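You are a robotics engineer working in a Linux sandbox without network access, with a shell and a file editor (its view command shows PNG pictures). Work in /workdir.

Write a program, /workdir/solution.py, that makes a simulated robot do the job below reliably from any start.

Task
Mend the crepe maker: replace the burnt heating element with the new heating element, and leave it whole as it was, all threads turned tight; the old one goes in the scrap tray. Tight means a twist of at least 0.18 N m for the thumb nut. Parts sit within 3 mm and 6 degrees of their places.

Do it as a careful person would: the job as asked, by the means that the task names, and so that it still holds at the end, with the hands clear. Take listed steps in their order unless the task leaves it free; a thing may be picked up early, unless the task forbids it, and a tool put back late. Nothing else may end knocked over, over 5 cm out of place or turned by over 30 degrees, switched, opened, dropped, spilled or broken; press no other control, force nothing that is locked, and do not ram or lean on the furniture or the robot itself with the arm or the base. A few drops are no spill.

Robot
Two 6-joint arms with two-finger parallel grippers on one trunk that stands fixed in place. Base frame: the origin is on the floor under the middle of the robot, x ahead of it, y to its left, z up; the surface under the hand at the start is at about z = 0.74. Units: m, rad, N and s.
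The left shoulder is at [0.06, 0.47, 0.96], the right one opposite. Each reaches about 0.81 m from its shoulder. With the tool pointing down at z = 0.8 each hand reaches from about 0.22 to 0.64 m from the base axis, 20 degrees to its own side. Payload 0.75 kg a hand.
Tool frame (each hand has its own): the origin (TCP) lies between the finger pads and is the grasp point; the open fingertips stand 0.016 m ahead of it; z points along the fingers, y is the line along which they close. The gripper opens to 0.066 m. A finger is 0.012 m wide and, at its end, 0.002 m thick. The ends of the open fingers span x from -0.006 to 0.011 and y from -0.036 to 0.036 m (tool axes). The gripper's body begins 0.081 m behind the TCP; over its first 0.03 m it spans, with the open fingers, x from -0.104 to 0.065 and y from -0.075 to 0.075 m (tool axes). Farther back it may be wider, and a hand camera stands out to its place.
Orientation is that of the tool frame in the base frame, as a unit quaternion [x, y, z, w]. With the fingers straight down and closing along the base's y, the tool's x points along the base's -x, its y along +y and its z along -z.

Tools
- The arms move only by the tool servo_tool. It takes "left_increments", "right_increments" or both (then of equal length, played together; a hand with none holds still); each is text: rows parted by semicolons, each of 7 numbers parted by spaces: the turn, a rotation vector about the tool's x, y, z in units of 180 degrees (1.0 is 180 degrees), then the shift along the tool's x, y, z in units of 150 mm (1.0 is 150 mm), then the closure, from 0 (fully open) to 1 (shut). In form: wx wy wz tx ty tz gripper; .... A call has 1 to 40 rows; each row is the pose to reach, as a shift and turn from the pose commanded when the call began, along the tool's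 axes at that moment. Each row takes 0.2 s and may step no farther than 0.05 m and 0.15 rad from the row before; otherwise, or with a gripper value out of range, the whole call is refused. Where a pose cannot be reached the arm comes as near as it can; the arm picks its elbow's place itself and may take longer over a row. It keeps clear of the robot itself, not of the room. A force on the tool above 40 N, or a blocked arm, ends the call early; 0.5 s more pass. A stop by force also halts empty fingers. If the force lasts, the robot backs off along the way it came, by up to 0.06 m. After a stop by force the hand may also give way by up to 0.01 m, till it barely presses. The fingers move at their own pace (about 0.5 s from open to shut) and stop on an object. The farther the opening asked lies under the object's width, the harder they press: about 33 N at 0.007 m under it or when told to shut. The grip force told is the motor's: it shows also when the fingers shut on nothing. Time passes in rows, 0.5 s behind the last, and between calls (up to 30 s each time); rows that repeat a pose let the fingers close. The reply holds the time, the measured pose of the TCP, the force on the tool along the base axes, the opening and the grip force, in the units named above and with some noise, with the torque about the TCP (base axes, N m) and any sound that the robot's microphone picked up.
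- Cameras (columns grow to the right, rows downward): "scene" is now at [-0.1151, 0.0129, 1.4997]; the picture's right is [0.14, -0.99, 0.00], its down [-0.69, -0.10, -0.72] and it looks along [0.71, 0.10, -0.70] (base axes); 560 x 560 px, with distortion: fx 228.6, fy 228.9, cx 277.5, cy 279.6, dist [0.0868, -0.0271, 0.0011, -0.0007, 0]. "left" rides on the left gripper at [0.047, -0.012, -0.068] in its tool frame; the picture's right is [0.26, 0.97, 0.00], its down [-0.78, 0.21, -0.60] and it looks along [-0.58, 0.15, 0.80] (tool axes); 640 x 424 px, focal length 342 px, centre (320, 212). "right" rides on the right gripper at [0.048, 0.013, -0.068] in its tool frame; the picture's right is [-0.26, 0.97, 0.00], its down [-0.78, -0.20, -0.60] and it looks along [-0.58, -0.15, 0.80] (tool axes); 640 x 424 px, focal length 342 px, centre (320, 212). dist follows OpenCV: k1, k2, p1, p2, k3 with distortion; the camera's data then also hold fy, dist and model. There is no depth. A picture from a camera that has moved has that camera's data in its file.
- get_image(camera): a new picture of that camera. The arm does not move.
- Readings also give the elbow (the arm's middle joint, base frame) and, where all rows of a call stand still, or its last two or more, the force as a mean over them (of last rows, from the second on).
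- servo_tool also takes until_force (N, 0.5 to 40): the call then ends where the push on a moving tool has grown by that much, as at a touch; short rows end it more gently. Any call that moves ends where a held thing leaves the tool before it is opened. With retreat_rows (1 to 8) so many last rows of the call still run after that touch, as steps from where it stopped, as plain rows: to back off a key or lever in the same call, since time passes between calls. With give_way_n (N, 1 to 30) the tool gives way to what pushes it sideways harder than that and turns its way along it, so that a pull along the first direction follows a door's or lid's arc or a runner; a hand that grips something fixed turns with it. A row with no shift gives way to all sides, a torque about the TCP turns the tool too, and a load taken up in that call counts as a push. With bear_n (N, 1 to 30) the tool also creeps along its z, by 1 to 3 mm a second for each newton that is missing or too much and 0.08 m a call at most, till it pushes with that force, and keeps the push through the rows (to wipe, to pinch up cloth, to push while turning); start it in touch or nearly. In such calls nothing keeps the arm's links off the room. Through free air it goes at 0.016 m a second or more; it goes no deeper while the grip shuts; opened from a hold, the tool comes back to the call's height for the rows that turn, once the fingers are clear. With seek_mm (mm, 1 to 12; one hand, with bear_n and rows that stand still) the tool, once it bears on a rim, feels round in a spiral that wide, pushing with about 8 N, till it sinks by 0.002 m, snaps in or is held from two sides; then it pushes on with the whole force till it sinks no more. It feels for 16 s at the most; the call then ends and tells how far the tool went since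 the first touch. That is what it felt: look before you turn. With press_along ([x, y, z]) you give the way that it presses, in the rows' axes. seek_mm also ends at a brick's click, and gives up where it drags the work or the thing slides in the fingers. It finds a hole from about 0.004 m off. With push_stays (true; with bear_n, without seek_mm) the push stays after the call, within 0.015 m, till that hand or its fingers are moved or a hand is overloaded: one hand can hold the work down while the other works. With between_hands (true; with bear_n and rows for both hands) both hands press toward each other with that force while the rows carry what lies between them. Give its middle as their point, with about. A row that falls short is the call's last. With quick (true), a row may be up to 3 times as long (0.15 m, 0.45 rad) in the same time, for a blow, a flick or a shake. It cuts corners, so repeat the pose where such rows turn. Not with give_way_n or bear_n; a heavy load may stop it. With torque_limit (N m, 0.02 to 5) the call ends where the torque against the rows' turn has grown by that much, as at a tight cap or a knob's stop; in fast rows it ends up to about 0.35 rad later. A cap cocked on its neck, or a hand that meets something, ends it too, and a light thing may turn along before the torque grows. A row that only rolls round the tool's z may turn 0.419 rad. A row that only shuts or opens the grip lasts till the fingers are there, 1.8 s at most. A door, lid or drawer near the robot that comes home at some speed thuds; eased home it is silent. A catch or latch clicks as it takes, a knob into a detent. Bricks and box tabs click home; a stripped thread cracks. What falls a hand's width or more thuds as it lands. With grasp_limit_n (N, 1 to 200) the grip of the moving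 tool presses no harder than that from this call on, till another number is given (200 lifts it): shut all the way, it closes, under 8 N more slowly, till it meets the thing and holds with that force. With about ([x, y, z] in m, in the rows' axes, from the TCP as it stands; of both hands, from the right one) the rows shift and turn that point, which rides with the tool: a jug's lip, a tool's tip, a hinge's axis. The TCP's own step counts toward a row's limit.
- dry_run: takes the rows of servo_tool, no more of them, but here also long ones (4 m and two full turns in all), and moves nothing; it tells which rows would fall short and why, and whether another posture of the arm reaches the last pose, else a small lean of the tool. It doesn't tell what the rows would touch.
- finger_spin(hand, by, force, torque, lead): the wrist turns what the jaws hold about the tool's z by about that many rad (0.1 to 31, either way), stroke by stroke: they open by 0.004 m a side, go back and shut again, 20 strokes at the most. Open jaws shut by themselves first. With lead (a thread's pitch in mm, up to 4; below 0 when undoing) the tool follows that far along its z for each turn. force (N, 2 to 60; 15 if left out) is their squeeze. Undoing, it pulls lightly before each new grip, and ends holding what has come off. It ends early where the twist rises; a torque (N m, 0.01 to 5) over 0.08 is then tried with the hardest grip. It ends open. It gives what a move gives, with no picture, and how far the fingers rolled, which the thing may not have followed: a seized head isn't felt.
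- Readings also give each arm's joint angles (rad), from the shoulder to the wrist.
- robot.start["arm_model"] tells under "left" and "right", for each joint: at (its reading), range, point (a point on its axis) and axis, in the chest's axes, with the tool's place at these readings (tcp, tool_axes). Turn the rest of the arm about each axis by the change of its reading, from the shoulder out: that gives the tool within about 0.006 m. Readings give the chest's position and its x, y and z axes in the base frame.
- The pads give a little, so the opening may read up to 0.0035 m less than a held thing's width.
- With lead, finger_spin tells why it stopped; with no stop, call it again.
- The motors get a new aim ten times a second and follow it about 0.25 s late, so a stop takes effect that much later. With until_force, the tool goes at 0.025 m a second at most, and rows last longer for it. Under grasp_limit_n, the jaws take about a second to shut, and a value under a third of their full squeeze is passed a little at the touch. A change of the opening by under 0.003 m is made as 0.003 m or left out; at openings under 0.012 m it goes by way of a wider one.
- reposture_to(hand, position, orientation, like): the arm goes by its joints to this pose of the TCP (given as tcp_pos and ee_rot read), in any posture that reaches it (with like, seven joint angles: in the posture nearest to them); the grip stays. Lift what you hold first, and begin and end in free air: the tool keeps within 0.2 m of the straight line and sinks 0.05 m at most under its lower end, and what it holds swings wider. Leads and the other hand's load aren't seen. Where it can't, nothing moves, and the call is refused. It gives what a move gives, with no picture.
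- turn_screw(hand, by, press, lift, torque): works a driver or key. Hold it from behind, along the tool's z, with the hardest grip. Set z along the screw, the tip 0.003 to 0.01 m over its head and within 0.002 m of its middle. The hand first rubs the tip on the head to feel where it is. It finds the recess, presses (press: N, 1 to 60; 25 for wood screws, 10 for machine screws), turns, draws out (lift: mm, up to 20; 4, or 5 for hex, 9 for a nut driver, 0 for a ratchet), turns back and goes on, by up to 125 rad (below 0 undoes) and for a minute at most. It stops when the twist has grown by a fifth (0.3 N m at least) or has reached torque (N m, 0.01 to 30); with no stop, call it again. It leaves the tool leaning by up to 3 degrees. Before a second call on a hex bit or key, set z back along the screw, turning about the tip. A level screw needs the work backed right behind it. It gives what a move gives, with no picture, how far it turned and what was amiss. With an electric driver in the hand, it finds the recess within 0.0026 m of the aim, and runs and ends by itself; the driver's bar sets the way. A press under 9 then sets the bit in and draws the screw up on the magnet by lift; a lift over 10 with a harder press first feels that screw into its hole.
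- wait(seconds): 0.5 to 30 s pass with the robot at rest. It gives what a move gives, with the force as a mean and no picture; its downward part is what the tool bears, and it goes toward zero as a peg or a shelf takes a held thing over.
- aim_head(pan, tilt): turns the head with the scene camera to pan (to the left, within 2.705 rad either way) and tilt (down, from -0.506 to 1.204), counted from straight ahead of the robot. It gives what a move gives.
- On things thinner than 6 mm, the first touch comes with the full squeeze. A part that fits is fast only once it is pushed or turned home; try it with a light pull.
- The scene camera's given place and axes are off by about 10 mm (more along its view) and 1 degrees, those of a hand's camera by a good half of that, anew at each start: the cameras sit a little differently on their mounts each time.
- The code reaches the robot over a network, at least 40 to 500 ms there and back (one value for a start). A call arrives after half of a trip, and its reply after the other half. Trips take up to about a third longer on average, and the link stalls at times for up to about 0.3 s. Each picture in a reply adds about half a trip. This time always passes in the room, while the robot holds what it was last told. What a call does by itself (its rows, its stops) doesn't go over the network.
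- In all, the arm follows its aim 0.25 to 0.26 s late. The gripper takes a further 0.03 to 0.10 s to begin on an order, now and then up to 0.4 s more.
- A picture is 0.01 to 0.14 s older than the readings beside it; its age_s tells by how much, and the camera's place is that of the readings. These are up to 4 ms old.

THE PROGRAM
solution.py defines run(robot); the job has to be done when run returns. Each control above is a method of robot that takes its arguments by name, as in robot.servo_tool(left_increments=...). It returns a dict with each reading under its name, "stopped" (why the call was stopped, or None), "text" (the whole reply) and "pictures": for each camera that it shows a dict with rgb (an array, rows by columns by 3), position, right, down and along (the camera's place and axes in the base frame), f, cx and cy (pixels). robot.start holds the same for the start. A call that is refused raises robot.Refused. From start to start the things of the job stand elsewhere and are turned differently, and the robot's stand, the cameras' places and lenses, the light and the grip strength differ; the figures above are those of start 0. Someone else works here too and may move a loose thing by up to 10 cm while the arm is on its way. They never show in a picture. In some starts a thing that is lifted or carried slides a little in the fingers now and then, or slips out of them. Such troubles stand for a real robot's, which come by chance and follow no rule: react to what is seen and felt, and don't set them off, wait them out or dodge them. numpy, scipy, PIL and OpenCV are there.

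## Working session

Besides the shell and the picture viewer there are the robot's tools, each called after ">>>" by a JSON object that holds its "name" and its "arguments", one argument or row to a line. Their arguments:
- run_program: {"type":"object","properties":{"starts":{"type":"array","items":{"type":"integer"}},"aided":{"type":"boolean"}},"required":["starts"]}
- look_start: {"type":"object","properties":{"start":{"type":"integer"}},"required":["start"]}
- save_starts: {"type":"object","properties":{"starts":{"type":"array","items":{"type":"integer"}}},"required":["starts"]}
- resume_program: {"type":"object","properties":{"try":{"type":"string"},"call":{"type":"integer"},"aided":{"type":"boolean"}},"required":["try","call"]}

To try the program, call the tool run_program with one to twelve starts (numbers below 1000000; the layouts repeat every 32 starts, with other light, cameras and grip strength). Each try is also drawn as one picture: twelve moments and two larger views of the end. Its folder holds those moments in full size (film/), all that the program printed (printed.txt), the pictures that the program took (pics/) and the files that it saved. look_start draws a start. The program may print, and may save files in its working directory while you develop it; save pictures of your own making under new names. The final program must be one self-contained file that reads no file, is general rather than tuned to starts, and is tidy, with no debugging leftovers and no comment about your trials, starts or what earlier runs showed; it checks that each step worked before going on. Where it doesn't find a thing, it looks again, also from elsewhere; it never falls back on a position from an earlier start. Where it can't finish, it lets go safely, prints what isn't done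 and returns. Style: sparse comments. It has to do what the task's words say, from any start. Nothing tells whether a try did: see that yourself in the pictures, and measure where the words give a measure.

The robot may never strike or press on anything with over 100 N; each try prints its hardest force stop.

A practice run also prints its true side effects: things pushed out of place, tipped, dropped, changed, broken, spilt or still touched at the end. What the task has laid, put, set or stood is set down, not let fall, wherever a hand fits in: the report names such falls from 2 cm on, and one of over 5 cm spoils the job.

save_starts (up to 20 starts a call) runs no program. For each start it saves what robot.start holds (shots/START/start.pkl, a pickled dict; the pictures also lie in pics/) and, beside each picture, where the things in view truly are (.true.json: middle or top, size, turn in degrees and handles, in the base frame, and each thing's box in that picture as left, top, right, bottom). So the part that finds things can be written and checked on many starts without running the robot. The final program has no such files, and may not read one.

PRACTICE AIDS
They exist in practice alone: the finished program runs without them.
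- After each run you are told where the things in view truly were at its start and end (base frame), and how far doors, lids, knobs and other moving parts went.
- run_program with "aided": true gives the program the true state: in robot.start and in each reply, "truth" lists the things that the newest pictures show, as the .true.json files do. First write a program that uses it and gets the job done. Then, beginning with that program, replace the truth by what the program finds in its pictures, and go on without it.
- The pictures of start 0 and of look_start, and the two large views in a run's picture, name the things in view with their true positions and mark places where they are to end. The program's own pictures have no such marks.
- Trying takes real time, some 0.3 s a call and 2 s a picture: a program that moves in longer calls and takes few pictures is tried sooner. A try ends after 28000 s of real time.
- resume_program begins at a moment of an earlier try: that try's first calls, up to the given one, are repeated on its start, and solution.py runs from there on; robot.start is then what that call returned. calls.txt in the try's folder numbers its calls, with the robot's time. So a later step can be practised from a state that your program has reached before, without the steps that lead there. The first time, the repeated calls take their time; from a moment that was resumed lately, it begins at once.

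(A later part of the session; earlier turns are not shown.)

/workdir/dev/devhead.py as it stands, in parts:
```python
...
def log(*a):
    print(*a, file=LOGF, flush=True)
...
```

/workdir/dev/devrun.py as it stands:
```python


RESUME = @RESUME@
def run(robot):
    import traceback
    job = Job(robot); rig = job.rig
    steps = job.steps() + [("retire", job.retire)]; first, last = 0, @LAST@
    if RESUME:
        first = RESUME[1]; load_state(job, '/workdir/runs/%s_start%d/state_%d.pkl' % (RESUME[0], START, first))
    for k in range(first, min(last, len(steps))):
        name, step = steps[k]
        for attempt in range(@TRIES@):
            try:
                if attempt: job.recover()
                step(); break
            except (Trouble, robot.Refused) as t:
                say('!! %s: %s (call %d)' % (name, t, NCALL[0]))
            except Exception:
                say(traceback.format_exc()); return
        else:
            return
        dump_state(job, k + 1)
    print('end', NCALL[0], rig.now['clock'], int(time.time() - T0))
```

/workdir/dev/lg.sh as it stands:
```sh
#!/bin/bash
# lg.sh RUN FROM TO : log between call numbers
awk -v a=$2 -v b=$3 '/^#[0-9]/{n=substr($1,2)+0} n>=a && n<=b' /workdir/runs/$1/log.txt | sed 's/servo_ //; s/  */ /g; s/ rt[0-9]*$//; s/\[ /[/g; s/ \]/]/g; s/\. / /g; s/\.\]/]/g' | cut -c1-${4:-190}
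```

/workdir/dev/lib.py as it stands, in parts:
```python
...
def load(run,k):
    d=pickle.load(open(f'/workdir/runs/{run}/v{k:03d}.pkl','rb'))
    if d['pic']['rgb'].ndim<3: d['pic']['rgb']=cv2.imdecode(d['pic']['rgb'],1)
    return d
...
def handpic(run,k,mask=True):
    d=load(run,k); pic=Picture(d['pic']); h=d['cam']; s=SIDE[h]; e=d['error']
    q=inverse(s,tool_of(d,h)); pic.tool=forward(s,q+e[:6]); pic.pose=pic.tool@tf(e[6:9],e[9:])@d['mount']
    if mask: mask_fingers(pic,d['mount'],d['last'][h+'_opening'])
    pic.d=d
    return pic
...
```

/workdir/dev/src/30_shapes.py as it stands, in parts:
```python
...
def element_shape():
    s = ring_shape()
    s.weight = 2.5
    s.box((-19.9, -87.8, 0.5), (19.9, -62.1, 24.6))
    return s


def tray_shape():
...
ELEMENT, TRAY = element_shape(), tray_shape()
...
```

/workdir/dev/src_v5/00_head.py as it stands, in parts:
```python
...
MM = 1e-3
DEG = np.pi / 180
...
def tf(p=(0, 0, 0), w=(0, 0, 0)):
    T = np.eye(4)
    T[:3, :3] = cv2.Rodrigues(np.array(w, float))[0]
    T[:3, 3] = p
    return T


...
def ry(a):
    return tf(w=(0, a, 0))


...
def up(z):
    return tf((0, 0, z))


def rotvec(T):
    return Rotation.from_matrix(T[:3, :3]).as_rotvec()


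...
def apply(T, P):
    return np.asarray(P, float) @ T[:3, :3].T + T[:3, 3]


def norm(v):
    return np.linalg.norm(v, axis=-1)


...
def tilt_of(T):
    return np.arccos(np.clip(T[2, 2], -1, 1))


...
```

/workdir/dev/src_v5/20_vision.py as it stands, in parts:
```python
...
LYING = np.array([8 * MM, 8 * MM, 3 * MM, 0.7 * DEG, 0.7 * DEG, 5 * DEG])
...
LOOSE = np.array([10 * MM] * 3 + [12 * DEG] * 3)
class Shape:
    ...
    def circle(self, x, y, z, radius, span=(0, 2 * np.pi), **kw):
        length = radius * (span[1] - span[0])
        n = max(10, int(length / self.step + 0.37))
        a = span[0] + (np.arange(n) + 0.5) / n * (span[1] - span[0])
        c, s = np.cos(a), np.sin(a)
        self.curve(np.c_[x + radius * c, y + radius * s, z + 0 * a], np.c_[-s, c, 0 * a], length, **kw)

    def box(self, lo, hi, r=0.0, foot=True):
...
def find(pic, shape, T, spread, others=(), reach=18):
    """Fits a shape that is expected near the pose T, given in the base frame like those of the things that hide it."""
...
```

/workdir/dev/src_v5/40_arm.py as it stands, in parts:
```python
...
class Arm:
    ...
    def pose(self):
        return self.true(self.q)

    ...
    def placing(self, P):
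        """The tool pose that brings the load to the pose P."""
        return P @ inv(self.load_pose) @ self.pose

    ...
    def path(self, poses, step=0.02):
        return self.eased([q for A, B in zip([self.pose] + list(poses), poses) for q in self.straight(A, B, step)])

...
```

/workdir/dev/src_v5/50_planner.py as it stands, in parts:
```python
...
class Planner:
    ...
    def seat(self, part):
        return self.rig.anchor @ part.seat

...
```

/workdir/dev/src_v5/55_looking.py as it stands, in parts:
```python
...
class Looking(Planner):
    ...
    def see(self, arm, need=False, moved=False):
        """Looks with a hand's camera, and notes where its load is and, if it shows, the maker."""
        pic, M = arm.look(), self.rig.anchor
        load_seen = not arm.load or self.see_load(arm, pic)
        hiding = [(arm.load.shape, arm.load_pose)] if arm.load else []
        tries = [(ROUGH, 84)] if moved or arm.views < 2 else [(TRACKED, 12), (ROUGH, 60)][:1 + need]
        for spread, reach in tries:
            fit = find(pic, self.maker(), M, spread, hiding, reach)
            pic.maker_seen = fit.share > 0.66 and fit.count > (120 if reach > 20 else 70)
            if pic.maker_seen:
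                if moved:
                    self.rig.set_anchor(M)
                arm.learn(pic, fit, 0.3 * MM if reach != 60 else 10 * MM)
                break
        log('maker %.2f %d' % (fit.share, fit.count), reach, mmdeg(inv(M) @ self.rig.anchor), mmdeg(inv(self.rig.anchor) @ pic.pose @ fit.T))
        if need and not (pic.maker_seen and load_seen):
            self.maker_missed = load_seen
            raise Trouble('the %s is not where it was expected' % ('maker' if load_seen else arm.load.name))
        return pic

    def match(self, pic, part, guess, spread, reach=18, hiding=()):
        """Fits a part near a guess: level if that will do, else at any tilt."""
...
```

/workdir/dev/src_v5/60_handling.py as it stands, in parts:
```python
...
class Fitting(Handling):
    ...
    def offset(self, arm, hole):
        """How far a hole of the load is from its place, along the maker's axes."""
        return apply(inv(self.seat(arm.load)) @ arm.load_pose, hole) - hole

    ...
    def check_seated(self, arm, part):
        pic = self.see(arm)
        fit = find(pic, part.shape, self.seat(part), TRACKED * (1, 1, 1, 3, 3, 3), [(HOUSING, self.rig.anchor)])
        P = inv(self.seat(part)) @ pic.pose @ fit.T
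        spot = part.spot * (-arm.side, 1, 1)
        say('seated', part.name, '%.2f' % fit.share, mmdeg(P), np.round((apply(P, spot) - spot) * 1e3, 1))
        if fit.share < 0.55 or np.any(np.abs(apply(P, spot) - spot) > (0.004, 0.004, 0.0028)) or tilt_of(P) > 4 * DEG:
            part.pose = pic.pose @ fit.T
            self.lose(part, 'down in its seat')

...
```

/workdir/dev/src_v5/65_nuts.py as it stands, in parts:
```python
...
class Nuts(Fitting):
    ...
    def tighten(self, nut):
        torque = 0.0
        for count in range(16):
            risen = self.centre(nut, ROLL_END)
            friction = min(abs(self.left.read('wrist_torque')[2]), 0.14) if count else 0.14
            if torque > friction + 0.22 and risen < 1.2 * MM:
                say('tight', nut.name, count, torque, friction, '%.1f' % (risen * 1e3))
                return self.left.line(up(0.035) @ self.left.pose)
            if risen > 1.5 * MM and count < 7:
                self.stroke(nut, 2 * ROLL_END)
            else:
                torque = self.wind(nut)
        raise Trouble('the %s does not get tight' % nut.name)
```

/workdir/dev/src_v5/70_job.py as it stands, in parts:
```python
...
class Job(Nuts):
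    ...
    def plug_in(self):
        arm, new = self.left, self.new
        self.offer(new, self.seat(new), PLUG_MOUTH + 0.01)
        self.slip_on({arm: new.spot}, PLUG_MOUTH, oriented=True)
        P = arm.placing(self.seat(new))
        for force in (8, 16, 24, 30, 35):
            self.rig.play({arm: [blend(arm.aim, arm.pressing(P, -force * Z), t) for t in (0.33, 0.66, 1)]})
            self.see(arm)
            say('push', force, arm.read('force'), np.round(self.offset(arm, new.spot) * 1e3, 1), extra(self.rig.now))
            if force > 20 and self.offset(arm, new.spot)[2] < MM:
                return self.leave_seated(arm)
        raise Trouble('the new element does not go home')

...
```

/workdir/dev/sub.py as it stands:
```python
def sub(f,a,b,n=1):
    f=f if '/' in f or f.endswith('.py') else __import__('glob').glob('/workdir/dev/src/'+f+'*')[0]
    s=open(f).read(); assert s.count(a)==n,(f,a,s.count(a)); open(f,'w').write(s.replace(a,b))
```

```bash
cd /workdir/dev; cat > /tmp/e.py <<'EOF'
from sub import sub
sub('30','''    s.box((-19.9, -87.8, 0.5), (19.9, -62.1, 24.6))
''','''    s.box((-19.9, -87.8, 0.5), (19.9, -62.1, 24.6))
    for x in (-9, 9):
        s.circle(x, -75.1, 0.5, 3.15)
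''')
sub('55','''pic.maker_seen = fit.share > 0.66 and fit.count > (120 if reach > 20 else 70)''','''pic.maker_seen = fit.share > (0.52 if fit.count > 330 else 0.66) and fit.count > (120 if reach > 20 else 70)''')
sub('70','''        P = arm.placing(self.seat(new))
''','''        P, gap = arm.placing(self.seat(new)), np.inf
''')
sub('70','''            if force > 20 and self.offset(arm, new.spot)[2] < MM:
''','''            before, gap = gap, self.offset(arm, new.spot)[2]
            if force > 20 and before - 0.7 * MM < gap < 3.5 * MM:
''')
sub('65','risen < 1.2 * MM:','risen < 2.2 * MM:')
EOF
python3 - < /tmp/e.py; cat t12.py; grep -h 'seated' ../runs/01[5-7]*/log.txt | grep -v 'new el' | cut -c1-120 | sort -k3,3 -k4 | awk '{print}' | head -70
```

```text
from lib import *
import lib, builtins
class R: start=pickle.load(open('/workdir/shots/0/start.pkl','rb'))
def jobat(run,n,pic):
    job=Job(R); st=state(run,n); job.rig.anchor=pic.d['anchor']
    for p in job.parts:
        o=st['parts'].get(p.name,{}); p.pose=o.get('pose'); p.fitted=o.get('fitted',p.fitted)
    return job
def test(run,n,k,name,size=0.13,verbose=True):
    pic=handpic(run,k); job=jobat(run,n,pic); part=next(p for p in job.parts if name in p.name); part.fitted=False
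    near=pic.on_level(np.array([320,212-85.]),TABLE)
    if verbose: lib.log=lambda *a:print('   ',*a)
    t=time.time(); P=job.recognise(pic,part,near,size)
    print(run,k,name,None if P is None else (np.round(apply(P,part.middle)*1e3),round(np.degrees(tilt_of(P)))),'%.1fs'%(time.time()-t))
    return draw(pic,[] if P is None else [(part.shape,inv(pic.pose)@P,(0,0,255))],0.8,'%s %d'%(run,k))
if __name__=='__main__':
    print(state('015_start34',11)['parts'].keys(), state('015_start34',11)['parts']['clamp bar'].keys())
    ims=[test('015_start34',11,k,'inner') for k in (106,108,109,110)]+[test('015_start48',10,k,'bar') for k in (93,96,97,94)]+[test('015_start53',3,k,'left') for k in (35,37,38,39)]
    cv2.imwrite('/workdir/pics/a.png',mont(ims,3))
** seated clamp bar 0.90 [ 6.1 -0.9 -1.2 -2.6 -0.8 -0.2] [ 6.1 -0.8 -1.2]
** seated clamp bar 0.94 [ 1.1  0.5 -2.2  1.2 -0.4  0.1] [ 1.1  0.4 -2.2]
** seated clamp bar 0.96 [ 2.5  1.2 -2.5  5.  -0.4 -0.1] [ 2.5  1.  -2.5]
** seated clamp bar 0.98 [ 1.7  1.  -2.4  4.4 -0.8 -0.1] [ 1.7  0.8 -2.4]
** seated clamp bar 0.99 [ 0.1  0.1 -0.6 -0.4 -0.8  0.2] [ 0.   0.1 -0.6]
** seated clamp bar 0.99 [ 0.2 -0.1 -1.7 -1.  -0.8  0.4] [ 0.2 -0.1 -1.7]
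** seated clamp bar 0.99 [ 0.6 -0.3 -1.7 -0.  -0.7 -0. ] [ 0.6 -0.3 -1.7]
** seated clamp bar 0.99 [-0.1  0.3 -1.2  0.  -0.8 -0.1] [-0.1  0.3 -1.2]
** seated clamp bar 0.99 [-0.1 -0.5 -1.6 -0.1 -0.8 -0.1] [-0.2 -0.5 -1.6]
** seated clamp bar 1.00 [ 0.1 -0.4 -1.3  0.5 -0.5 -0.1] [ 0.1 -0.4 -1.3]
** seated clamp bar 1.00 [ 0.2 -0.  -1.4 -0.1 -0.5  0.3] [ 0.2 -0.  -1.4]
** seated clamp bar 1.00 [-0.1 -0.5 -1.1 -0.6 -1.  -0.3] [-0.2 -0.4 -1.1]
** seated clamp bar 1.00 [-0.1 -1.1 -1.2 -1.7 -0.4  0. ] [-0.1 -1.  -1.2]
** seated clamp bar 1.00 [-0.3  0.1 -0.2 -0.7 -0.4  0.3] [-0.4  0.1 -0.2]
** seated clamp bar 1.00 [-0.4 -0.1 -0.8 -0.  -0.4 -0.2] [-0.4 -0.1 -0.8]
** seated clamp bar 1.00 [-0.4 -0.1 -1.1 -1.6 -0.5  0.1] [-0.4 -0.1 -1.1]
** seated clamp bar 1.00 [-1.4  0.3  0.7  0.1  0.3 -0. ] [-1.4  0.3  0.7]
** plate not seated
** seated plate 0.66 [-0.2  0.6 -3.   0.8 -1.   0.1] [-0.7  0.4 -0.2]
** seated plate 0.67 [-0.  -0.2  0.  -0.1 -0.3 -0.1] [-0.2 -0.4  0.9]
** seated plate 0.68 [-0.1  0.1 -3.5  0.2 -0.7  0. ] [-0.4  0.2 -1.4]
** seated plate 0.69 [ 1.1 -0.2 -0.6 -0.1 -0.3 -0.1] [ 1.  -0.4  0.3]
** seated plate 0.70 [-0.4  0.5 -2.   0.7 -0.4  0.1] [-0.6  0.3 -0.8]
** seated plate 0.70 [-2.6  0.9 -1.4 -0.3 -0.4  0.3] [-2.8  2.  -0.4]
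** seated plate 0.71 [ 1.9 -0.3  0.2 -0.  -0.4  0.2] [1.7 0.2 1.3]
** seated plate 0.73 [-1.2 -1.2 -2.1  0.3 -0.1  0.7] [-1.3  0.7 -1.8]
** seated plate 0.74 [-0.2 -0.4 -0.2 -0.2  0.2  0.2] [-0.1  0.3 -0.7]
** seated plate 0.76 [ 1.1  0.1  0.  -0.2 -0.3 -0.2] [ 0.9 -0.4  1. ]
** seated plate 0.77 [-0.3  0.  -0.1 -0.1 -0.3 -0. ] [-0.4  0.1 -0.9]
** seated plate 0.77 [-0.4  0.6 -1.4  0.2  0.2  0.2] [-0.2  0.  -0.7]
** seated plate 0.77 [-1.   0.3 -0.7  0.   0.   0.1] [-0.9  0.5 -0.8]
** seated plate 0.78 [-2.5  0.7 -1.2  0.2  0.1  0. ] [-2.4  0.6 -1.4]
** seated plate 0.79 [ 0.2 -0.4 -0.  -0.2 -0.4 -0.1] [ 0.  -0.7  1. ]
** seated plate 0.80 [ 1.7 -0.1  0.1 -0.1 -0.5 -0.1] [ 1.4  0.3 -1.2]
** seated plate 0.83 [ 0.8  0.4 -0.2 -0.2 -0.   0. ] [ 0.8  0.6 -0.1]
** seated plate 0.86 [ 0.7  0.   0.1 -0.2 -0.1  0. ] [ 0.7  0.  -0.1]
** seated plate 0.87 [ 0.4  0.1  0.5 -0.1 -0.1 -0. ] [0.3 0.3 0.1]
** seated plate 0.89 [-0.5  1.1 -1.4  0.   0.2  0.1] [-0.4  0.8 -0.7]
** seated plate 0.91 [ 1.1  0.5 -0.2 -0.2 -0.  -0.2] [ 1.1 -0.  -0.2]
** seated plate 0.93 [-0.4 -0.4  0.3 -0.1 -0.2 -0.3] [-0.5  0.5 -0.4]
** seated plate 0.97 [ 2.   1.3 -1.3  0.2  0.   0.4] [ 2.  -0.  -1.2]
** seated plate 0.98 [ 1.4  0.1 -0.2 -0.4 -0.1 -0.4] [ 1.4  1.6 -0.6]
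```

```bash
cd /workdir/dev; cat > /tmp/e.py <<'EOF'
from sub import sub
sub('60','''        if fit.share < 0.55 or np.any(np.abs(apply(P, spot) - spot) > (0.004, 0.004, 0.0028)) or tilt_of(P) > 4 * DEG:
''','''        miss = apply(P, spot) - spot
        if fit.share < 0.55 or norm(miss[:2]) > 0.005 or not -0.005 < miss[2] < 0.0035 or norm(rotvec(P)) > 8 * DEG:
''')
EOF
python3 - < /tmp/e.py
cat > t22.py <<'EOF'
from t19 import *
import multiprocessing as mp
FLIP=up(0.0042)@ry(np.pi)@up(-0.0042)
def cases(run):
    k=None; P=None
    for l in open(f'/workdir/runs/{run}/log.txt',errors='ignore'):
        m=re.match(r'#\d+ pic (\d+)',l)
        if m: k0,k=k,int(m.group(1))
        m=re.match(r'found (\w+) element \[(.*)\]',l)
        if m:
            v=np.array(m.group(2).split(),float); P=tf(v[:3]*MM,v[3:]*DEG)
            yield run,k0,P,'first'; yield run,k,P,'second'
        if P is not None and re.match(r'spot \w+ element',l):
            yield run,k,P,'spot'; P=None
def one(c):
    run,k,P,tag=c
    if load(run,k)['cam']=='scene': return ''
    pic=handpic(run,k)
    a=max((find(pic,ELEMENT,P,s,(),40) for s in (LOOSE,LYING)),key=lambda f:f.count); b=find(pic,ELEMENT,pic.pose@a.T@FLIP,LOOSE,(),18)
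    return '%s %3d %-6s up %.2f %3d merit %4d  flip %.2f %3d merit %4d  ratio %.2f %s tilt %.0f'%(run,k,tag,a.share,a.count,a.merit,b.share,b.count,b.merit,b.count/(a.count+1e-9),'FLIP' if b.merit>a.merit else '',tilt_of(pic.pose@a.T)/DEG)
if __name__=='__main__':
    cv2.setNumThreads(1)
    C=[c for d in sorted(glob.glob('/workdir/runs/01[67]_*')) for c in cases(os.path.basename(d))]
    with mp.Pool(2) as p:
        for s in p.map(one,C,1):
            if s: print(s)
EOF
OMP_NUM_THREADS=1 python3 t22.py
```

```text
016_start65  14 first  up 0.82 501 merit  395  flip 0.70 461 merit  259  ratio 0.92  tilt 1
016_start65  15 second up 0.97 526 merit  509  flip 0.74 407 merit  267  ratio 0.77  tilt 1
016_start65  16 spot   up 0.81 361 merit  278  flip 0.62 322 merit  128  ratio 0.89  tilt 1
016_start65  20 first  up 0.78 411 merit  293  flip 0.59 324 merit   94  ratio 0.79  tilt 3
016_start65  21 second up 0.72 424 merit  256  flip 0.62 370 merit  144  ratio 0.87  tilt 1
016_start65  22 spot   up 0.81 363 merit  278  flip 0.64 319 merit  141  ratio 0.88  tilt 0
016_start65  37 first  up 0.57 232 merit   58  flip 0.58 230 merit   64  ratio 0.99 FLIP tilt 48
016_start65  38 second up 0.67 291 merit  147  flip 0.58 269 merit   70  ratio 0.92  tilt 41
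016_start68  14 first  up 0.96 559 merit  534  flip 0.69 426 merit  232  ratio 0.76  tilt 0
016_start68  15 second up 0.84 513 merit  418  flip 0.66 421 merit  205  ratio 0.82  tilt 1
016_start68  16 spot   up 0.92 493 merit  450  flip 0.50 306 merit   -4  ratio 0.62  tilt 1
016_start68  18 first  up 0.95 526 merit  496  flip 0.70 410 merit  231  ratio 0.78  tilt 0
016_start68  19 second up 0.97 604 merit  584  flip 0.64 412 merit  183  ratio 0.68  tilt 0
016_start68  20 spot   up 0.93 497 merit  458  flip 0.50 307 merit   -4  ratio 0.62  tilt 1
016_start68 112 first  up 0.99 488 merit  484  flip 0.92 453 merit  413  ratio 0.93  tilt 5
016_start68 113 second up 0.97 554 merit  539  flip 0.79 499 merit  364  ratio 0.90  tilt 5
016_start68 114 spot   up 0.96 462 merit  441  flip 0.60 334 merit  112  ratio 0.72  tilt 5
016_start69  11 first  up 0.92 535 merit  491  flip 0.70 424 merit  242  ratio 0.79  tilt 1
016_start69  12 second up 0.86 513 merit  429  flip 0.63 392 merit  158  ratio 0.77  tilt 3
016_start69  13 spot   up 0.97 347 merit  334  flip 0.61 300 merit  111  ratio 0.86  tilt 1
016_start69  20 first  up 0.99 495 merit  489  flip 0.70 394 merit  227  ratio 0.80  tilt 0
016_start69  21 second up 0.90 579 merit  513  flip 0.69 444 merit  242  ratio 0.77  tilt 0
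016_start69  22 spot   up 0.93 425 merit  392  flip 0.58 303 merit   85  ratio 0.71  tilt 1
016_start69  49 first  up 0.58 235 merit   62  flip 0.41 206 merit  -93  ratio 0.88  tilt 39
016_start69  50 second up 0.73 492 merit  311  flip 0.67 432 merit  221  ratio 0.88  tilt 38
016_start69  51 spot   up 0.31 134 merit -162  flip 0.28 152 merit -243  ratio 1.14  tilt 44
016_start69 114 first  up 0.57 294 merit   74  flip 0.67 460 merit  231  ratio 1.56 FLIP tilt 40
016_start69 115 second up 0.77 477 merit  331  flip 0.66 395 merit  189  ratio 0.83  tilt 40
016_start70  14 first  up 0.91 541 merit  487  flip 0.73 478 merit  299  ratio 0.88  tilt 1
016_start70  15 second up 0.97 566 merit  546  flip 0.65 419 merit  191  ratio 0.74  tilt 0
016_start70  16 spot   up 0.85 429 merit  353  flip 0.63 373 merit  157  ratio 0.87  tilt 0
016_start70  24 first  up 0.94 552 merit  520  flip 0.74 455 merit  292  ratio 0.82  tilt 0
016_start70  25 second up 0.94 492 merit  462  flip 0.73 398 merit  249  ratio 0.81  tilt 0
016_start70  92 spot   up 0.00   0 merit    0  flip 0.00   0 merit    0  ratio 0.00  tilt 0
016_start70  94 first  up 0.99 609 merit  601  flip 0.77 507 merit  357  ratio 0.83  tilt 0
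016_start70  95 second up 0.97 580 merit  560  flip 0.70 457 merit  257  ratio 0.79  tilt 0
016_start70  96 spot   up 0.97 476 merit  464  flip 0.62 321 merit  120  ratio 0.67  tilt 0
017_start101  11 first  up 0.94 408 merit  383  flip 0.69 321 merit  179  ratio 0.79  tilt 1
017_start101  12 second up 0.94 446 merit  419  flip 0.66 321 merit  153  ratio 0.72  tilt 0
017_start101  13 spot   up 0.99 403 merit  397  flip 0.77 367 merit  254  ratio 0.91  tilt 1
017_start101 191 first  up 0.99 491 merit  486  flip 0.71 370 merit  221  ratio 0.75  tilt 1
017_start101 192 second up 0.98 484 merit  474  flip 0.76 401 merit  274  ratio 0.83  tilt 1
017_start101 193 spot   up 0.97 465 merit  450  flip 0.61 336 merit  125  ratio 0.72  tilt 1
017_start74  18 first  up 0.93 496 merit  456  flip 0.72 415 merit  251  ratio 0.84  tilt 1
017_start74  19 second up 1.00 519 merit  518  flip 0.77 446 merit  313  ratio 0.86  tilt 1
017_start74  20 spot   up 0.85 488 merit  405  flip 0.54 322 merit   44  ratio 0.66  tilt 2
017_start75  16 first  up 0.91 478 merit  433  flip 0.57 319 merit   76  ratio 0.67  tilt 0
017_start75  17 second up 0.92 517 merit  473  flip 0.69 419 merit  227  ratio 0.81  tilt 1
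017_start75  18 spot   up 0.86 511 merit  430  flip 0.62 415 merit  156  ratio 0.81  tilt 1
017_start75  80 first  up 0.97 479 merit  462  flip 0.76 407 merit  277  ratio 0.85  tilt 0
017_start75  81 second up 0.96 432 merit  415  flip 0.72 327 merit  197  ratio 0.76  tilt 1
017_start75  82 spot   up 0.94 452 merit  423  flip 0.65 367 merit  171  ratio 0.81  tilt 0
017_start78  14 first  up 1.00 478 merit  476  flip 0.73 407 merit  259  ratio 0.85  tilt 1
017_start78  15 second up 0.98 558 merit  549  flip 0.73 449 merit  284  ratio 0.80  tilt 0
017_start78  16 spot   up 0.91 378 merit  341  flip 0.64 377 merit  166  ratio 1.00  tilt 0
017_start82  14 first  up 1.00 504 merit  504  flip 0.66 343 merit  164  ratio 0.68  tilt 0
017_start82  15 second up 0.97 524 merit  508  flip 0.65 365 merit  166  ratio 0.70  tilt 0
017_start82  16 spot   up 0.96 485 merit  463  flip 0.71 419 merit  244  ratio 0.86  tilt 1
017_start83  14 first  up 0.81 404 merit  308  flip 0.71 382 merit  225  ratio 0.95  tilt 9
017_start83  15 second up 0.89 488 merit  430  flip 0.65 386 merit  178  ratio 0.79  tilt 1
017_start83  16 spot   up 0.95 503 merit  477  flip 0.57 351 merit   88  ratio 0.70  tilt 2
017_start85  14 first  up 0.84 428 merit  348  flip 0.77 405 merit  283  ratio 0.95  tilt 1
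017_start85  15 second up 0.96 517 merit  496  flip 0.69 400 merit  219  ratio 0.77  tilt 1
017_start85  16 spot   up 0.96 412 merit  395  flip 0.66 319 merit  151  ratio 0.77  tilt 1
017_start89  11 first  up 0.91 474 merit  425  flip 0.66 370 merit  183  ratio 0.78  tilt 0
017_start89  12 second up 0.97 535 merit  517  flip 0.71 426 merit  249  ratio 0.80  tilt 0
017_start89  13 spot   up 0.94 356 merit  334  flip 0.69 314 merit  176  ratio 0.88  tilt 0
017_start91  14 first  up 0.85 440 merit  364  flip 0.80 449 merit  334  ratio 1.02  tilt 6
017_start91  15 second up 0.81 419 merit  320  flip 0.68 390 merit  209  ratio 0.93  tilt 4
017_start91  16 spot   up 0.79 358 merit  265  flip 0.66 337 merit  160  ratio 0.94  tilt 2
017_start91  77 first  up 0.80 266 merit  200  flip 0.69 263 merit  143  ratio 0.99  tilt 5
017_start91  78 second up 0.80 459 merit  343  flip 0.97 572 merit  556  ratio 1.25 FLIP tilt 3
017_start91  79 spot   up 0.67 434 merit  216  flip 0.93 602 merit  556  ratio 1.39 FLIP tilt 6
017_start91  80 first  up 0.84 461 merit  371  flip 0.98 574 merit  562  ratio 1.25 FLIP tilt 8
017_start91  81 second up 0.88 464 merit  398  flip 0.97 558 merit  541  ratio 1.20 FLIP tilt 5
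017_start91  82 spot   up 0.61 382 merit  134  flip 0.70 429 merit  242  ratio 1.12 FLIP tilt 4
017_start91  83 first  up 0.84 458 merit  368  flip 0.98 570 merit  558  ratio 1.24 FLIP tilt 8
017_start91  84 second up 0.91 472 merit  428  flip 0.97 559 merit  541  ratio 1.19 FLIP tilt 4
017_start91  85 spot   up 0.67 449 merit  230  flip 0.95 610 merit  575  ratio 1.36 FLIP tilt 5
017_start91  86 first  up 0.83 457 merit  365  flip 0.99 573 merit  566  ratio 1.25 FLIP tilt 8
017_start91  87 second up 0.88 470 merit  408  flip 0.97 555 merit  536  ratio 1.18 FLIP tilt 5
017_start91  88 spot   up 0.66 427 merit  209  flip 0.94 611 merit  572  ratio 1.43 FLIP tilt 6
017_start91  89 first  up 0.86 467 merit  391  flip 0.97 560 merit  544  ratio 1.20 FLIP tilt 8
017_start91  90 second up 0.91 442 merit  397  flip 0.97 560 merit  543  ratio 1.27 FLIP tilt 4
017_start91  91 spot   up 0.67 445 merit  224  flip 0.95 614 merit  580  ratio 1.38 FLIP tilt 5
017_start95  14 first  up 0.96 464 merit  446  flip 0.72 378 merit  230  ratio 0.82  tilt 0
017_start95  15 second up 0.85 448 merit  367  flip 0.72 405 merit  250  ratio 0.90  tilt 1
017_start95  16 spot   up 0.95 301 merit  285  flip 0.43 232 merit  -76  ratio 0.77  tilt 1
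017_start97  14 first  up 0.91 499 merit  450  flip 0.70 423 merit  243  ratio 0.85  tilt 1
017_start97  15 second up 0.99 554 merit  547  flip 0.82 516 merit  404  ratio 0.93  tilt 1
017_start97  16 spot   up 0.81 425 merit  325  flip 0.51 314 merit   11  ratio 0.74  tilt 1
```

```bash
cd /workdir/dev; grep -nE 'STATE|\*\*|found|spot burnt|parks|^table' ../runs/017_start85/log.txt | sed -n '/STATE 15/,$p' | cut -c1-200 | head -50; grep -E '^parks|^table ' ../runs/017_start85/log.txt | cut -c1-300| sed -n '1p;$p'; cat buildd.sh; cat devdrop.py 2>/dev/null | head -60; ls
```

```text
947:STATE 15 call 520 rt 3516
953:found scrap tray [ 714.4 -271.   726.3    0.     0.     0.5]
954:** in tray [0.2134 0.9593 0.0133]
959:spot burnt element 0.94 480 [ 2.4 -0.9 -1.2  0.7  1.  -1.2]
974:spot burnt element 0.83 393 [ 2.4  1.  -2.2  0.8  0.  -0. ]
980:found scrap tray [ 713.3 -261.2  726.8    0.     0.    90.5]
981:** in tray [0.9488 0.1995 0.0103]
986:spot burnt element 0.86 399 [ 0.2  0.4  1.   0.6 -0.1 -0.1]
1003:spot burnt element 0.86 418 [ 1.5 -0.6 -2.5  0.7 -0.  -0.1]
1009:found scrap tray [ 713.1 -261.6  726.8    0.     0.    90.5]
1010:** in tray [0.9477 0.2005 0.0101]
1015:spot burnt element 0.86 394 [ 0.2  0.3  1.4  0.7 -0.2  0.1]
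1032:spot burnt element 0.86 412 [-1.7  0.3 -2.4  0.7 -0.   0.3]
1038:found scrap tray [ 709.4 -265.8  732.7    0.     0.    90.5]
1039:** in tray [0.9528 0.1995 0.0046]
1044:spot burnt element 0.94 483 [-1.1 -0.2  1.9  0.4  0.3 -0. ]
1060:spot burnt element 0.93 426 [-3.7  7.5 -1.5  0.5  0.4  0.5]
1067:found scrap tray [ 712.8 -261.6  727.1    0.     0.    90.4]
1068:** in tray [0.2774 0.3171 0.011 ]
1072:spot burnt element 0.99 371 [ 4.   0.3  0.3 -0.7 -0.2  0.4]
1089:spot burnt element 0.96 245 [-7.9 -1.3 10.9 -0.5  0.1  1.2]
1090:** !! lay the burnt element in the scrap tray: the burnt element does not lie inside the tray (call 607)
1097:found scrap tray [ 710.  -266.1  732.2    0.     0.    90.6]
1098:** in tray [0.0788 0.0877 0.0105]
1099:STATE 16 call 611 rt 4106
1110:** tow left -1 180 [-12.  -5.   6.] [-11.5, 22.0, -0.5] 0.0372
1125:** tow left -1 180 [-4. -9.  3.] [21.1, 0.0, -5.4] 0.0361
1140:** tow left 1 146 [ 5. 17.  4.] [-17.7, -2.9, -0.9] 0.0372
1155:** tow left 1 146 [ 8. 19.  5.] [-23.5, 5.9, 1.6] 0.0361
1172:** tow left -1 180 [3. 6. 2.] [22.9, -14.4, -7.0] 0.0361
1188:** tow left 1 146 [ 6. 13.  4.] [-29.2, 14.5, 3.5] 0.0361
1196:STATE 17 call 682 rt 4586
1199:STATE 18 call 684 rt 4606
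table [ 0.345 -0.645] [1.095 0.765] [array([ 450., -195.,  740.,    0.,    0.,   70.]), array([ 720., -270.,  740.,    0.,    0.,    0.])]
parks {'burnt element': [580.0, 610.0, -90.0]}
#!/bin/bash
# usage: buildd.sh CHANCE PLATE SEED [RESUME]
cd /workdir/dev
( cat src/[0-8]*.py devhead.py; sed "s/@CHANCE@/$1/; s/@PLATE@/$2/; s/@SEED@/$3/" devdrop.py; sed "s/@LAST@/${5:-99}/; s/@TRIES@/6/; s/@RESUME@/${4:-None}/" devrun.py ) > ../solution.py
python3 -m py_compile ../solution.py


# deliberate drops, to practise the recovery
RNG = np.random.default_rng([START, @SEED@]); DROPPED = []
def fumble(rig, paths, loser, k):
    rows = {}
    for arm, path in paths.items():
        path = (path + path[-1:] * 6)[:k + 3]; loose = closure(arm.span + 0.005) if arm is loser else 1.0
        rows[arm.name + '_increments'] = arm.rows([(T, 1.0) for T in path[:k]] + [(T, loose) for T in path[k:]] + [(path[-1], 1.0)] * 3)
    say('!! FUMBLE', loser.load.name, loser.name, k); DROPPED.append(loser.load.name)
    rig.call('servo_tool', **rows)
    for arm in paths: arm.aim = arm.read_pose()
    part = loser.lost_load()
    if part: raise Trouble('the %s has slipped out of the fingers' % part.name)
_carry = Handling.carry
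def carry(self, arm, P):
    if RNG.random() < @CHANCE@ and arm.load.name not in DROPPED and norm((P - arm.load_pose)[:3, 3]) > 0.08:
        hang = arm.pose[2, 3] - arm.load.shape.cloud(arm.load_pose)[:, 2].min()
        path = arm.route(arm.placing(P), max(CLEAR, TABLE + 0.14 + hang))
        fumble(self.rig, {arm: path}, arm, min(33, int(RNG.random() ** 1.3 * len(path) * 0.8)))
    _carry(self, arm, P)
Handling.carry = carry
_bring = Fitting.bring
def bring(self, holes, *places, step=0.006, free=True):
    if len(holes) == 2 and step > 0.015 and 'plate' not in DROPPED and RNG.random() < @PLATE@:
        move = self.rig.move
        def hook(aims, free):
            self.rig.move = move
            fumble(self.rig, aims, self.arms[RNG.integers(2)], min(33, int(RNG.random() * len(aims[self.left]))))
        self.rig.move = hook
        _bring(self, holes, *places, step=step, free=free)
    _bring(self, holes, *places, step=step, free=free)
Fitting.bring = bring
ba.py
base0.py
base1.py
build.sh
buildd.sh
devdrop.py
devhead.py
devrun.py
e.py
ecommon.py
exp.sh
fing.py
fric.py
inner.py
inner2.py
k.py
kerr.py
kerr2.py
kin.py
lay.py
lg.sh
lib.py
mk.pkl
mk.py
mont.py
sim.py
src
src_old
src_v2
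src_v3
src_v4
src_v4_bak
src_v5
stiff.py
sub.py
t1.py
t10.py
t11.py
t12.py
t13.py
t14.py
t15.py
t16.py
t17.py
t18.py
t19.py
t2.py
t20.py
t21.py
t22.py
t3.py
t4.py
t5.py
t6.py
t7.py
t8.py
t9.py
tab.py
tab2.py
tables.pkl
vm.py
x1.py
z.py
```

```bash
cd /workdir/dev; for s in 95 97; do echo == $s; grep -nE '!!' ../runs/017_start$s/log.txt | cut -c1-150 | head -12; done; grep -n 'come down' ../runs/017_start95/log.txt | head -1; ./lg.sh 017_start86 1 60 | grep -vE '^#' | head -40
```

```text
== 95
219:** !! lift the plate off: the fingers have come down on something (call 128)
434:** !! plug the new element in: the new element does not go home (call 243)
510:** !! plug the new element in: the new element does not go home (call 280)
597:** !! plug the new element in: the new element does not go home (call 322)
678:** !! plug the new element in: the new element does not go home (call 361)
769:** !! plug the new element in: the new element does not go home (call 404)
861:** !! plug the new element in: the new element does not go home (call 448)
== 97
242:** !! lift the plate off: the fingers have come down on something (call 141)
252:** !! lift the plate off: the maker is not where it was expected (call 148)
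283:** !! lift the plate off: the maker is not where it was expected (call 167)
311:** !! lift the plate off: the maker is not where it was expected (call 184)
342:** !! lift the plate off: the maker is not where it was expected (call 203)
370:** !! lift the plate off: the maker is not where it was expected (call 220)
219:** !! lift the plate off: the fingers have come down on something (call 128)
['stopped', 'text', 'taken', 'pictures']
mount 0.99 [6.2 5.8 -8 -0.1 -0.2 -0.1]
mount 1.00 [6.2 5.8 -8.1 -0.1 -0.3 -0.1]
mount 0.95 [-6.5 -0.4 12.3 0 0.1 -0.3]
mount 0.98 [-6.5 -0.4 12.3 0 0 -0.3]
scene maker 0.89 339 [465.8 126.9 737.8 0.6 0.2 -87.5]
table: maker 0.89 335 [0.1 -0 -2.1 0.3 0.5 -0]
maker 0.95 825 84 [0.5 -3.2 -0 0 -0 0.3] [0 0 -0 0 -0 -0]
maker 0.98 444 84 [0.3 1.3 -0 0 -0 -0.3] [-0.1 -0.2 0.1 -0.2 -0.1 -0.1]
maker 0.98 558 12 [0.1 0.2 -0 -0 -0 0.1] [0.1 -0.1 0 0 -0.1 -0]
table: maker 0.88 332 [-1.6 2.9 -1 0.4 0.5 -0.1]
table [0.225 -0.585] [1.095 0.79] [array([325., -150., 740., 0., 0., 165]), array([540., -225., 740., 0., 0., 0])]
STATE 1 call 19 rt 87
** !! draw the maker within reach: there is no room to work on the maker (call 19)
** !! draw the maker within reach: there is no room to work on the maker (call 20)
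** !! draw the maker within reach: there is no room to work on the maker (call 21)
** !! draw the maker within reach: there is no room to work on the maker (call 22)
** !! draw the maker within reach: there is no room to work on the maker (call 23)
** !! draw the maker within reach: there is no room to work on the maker (call 24)
```

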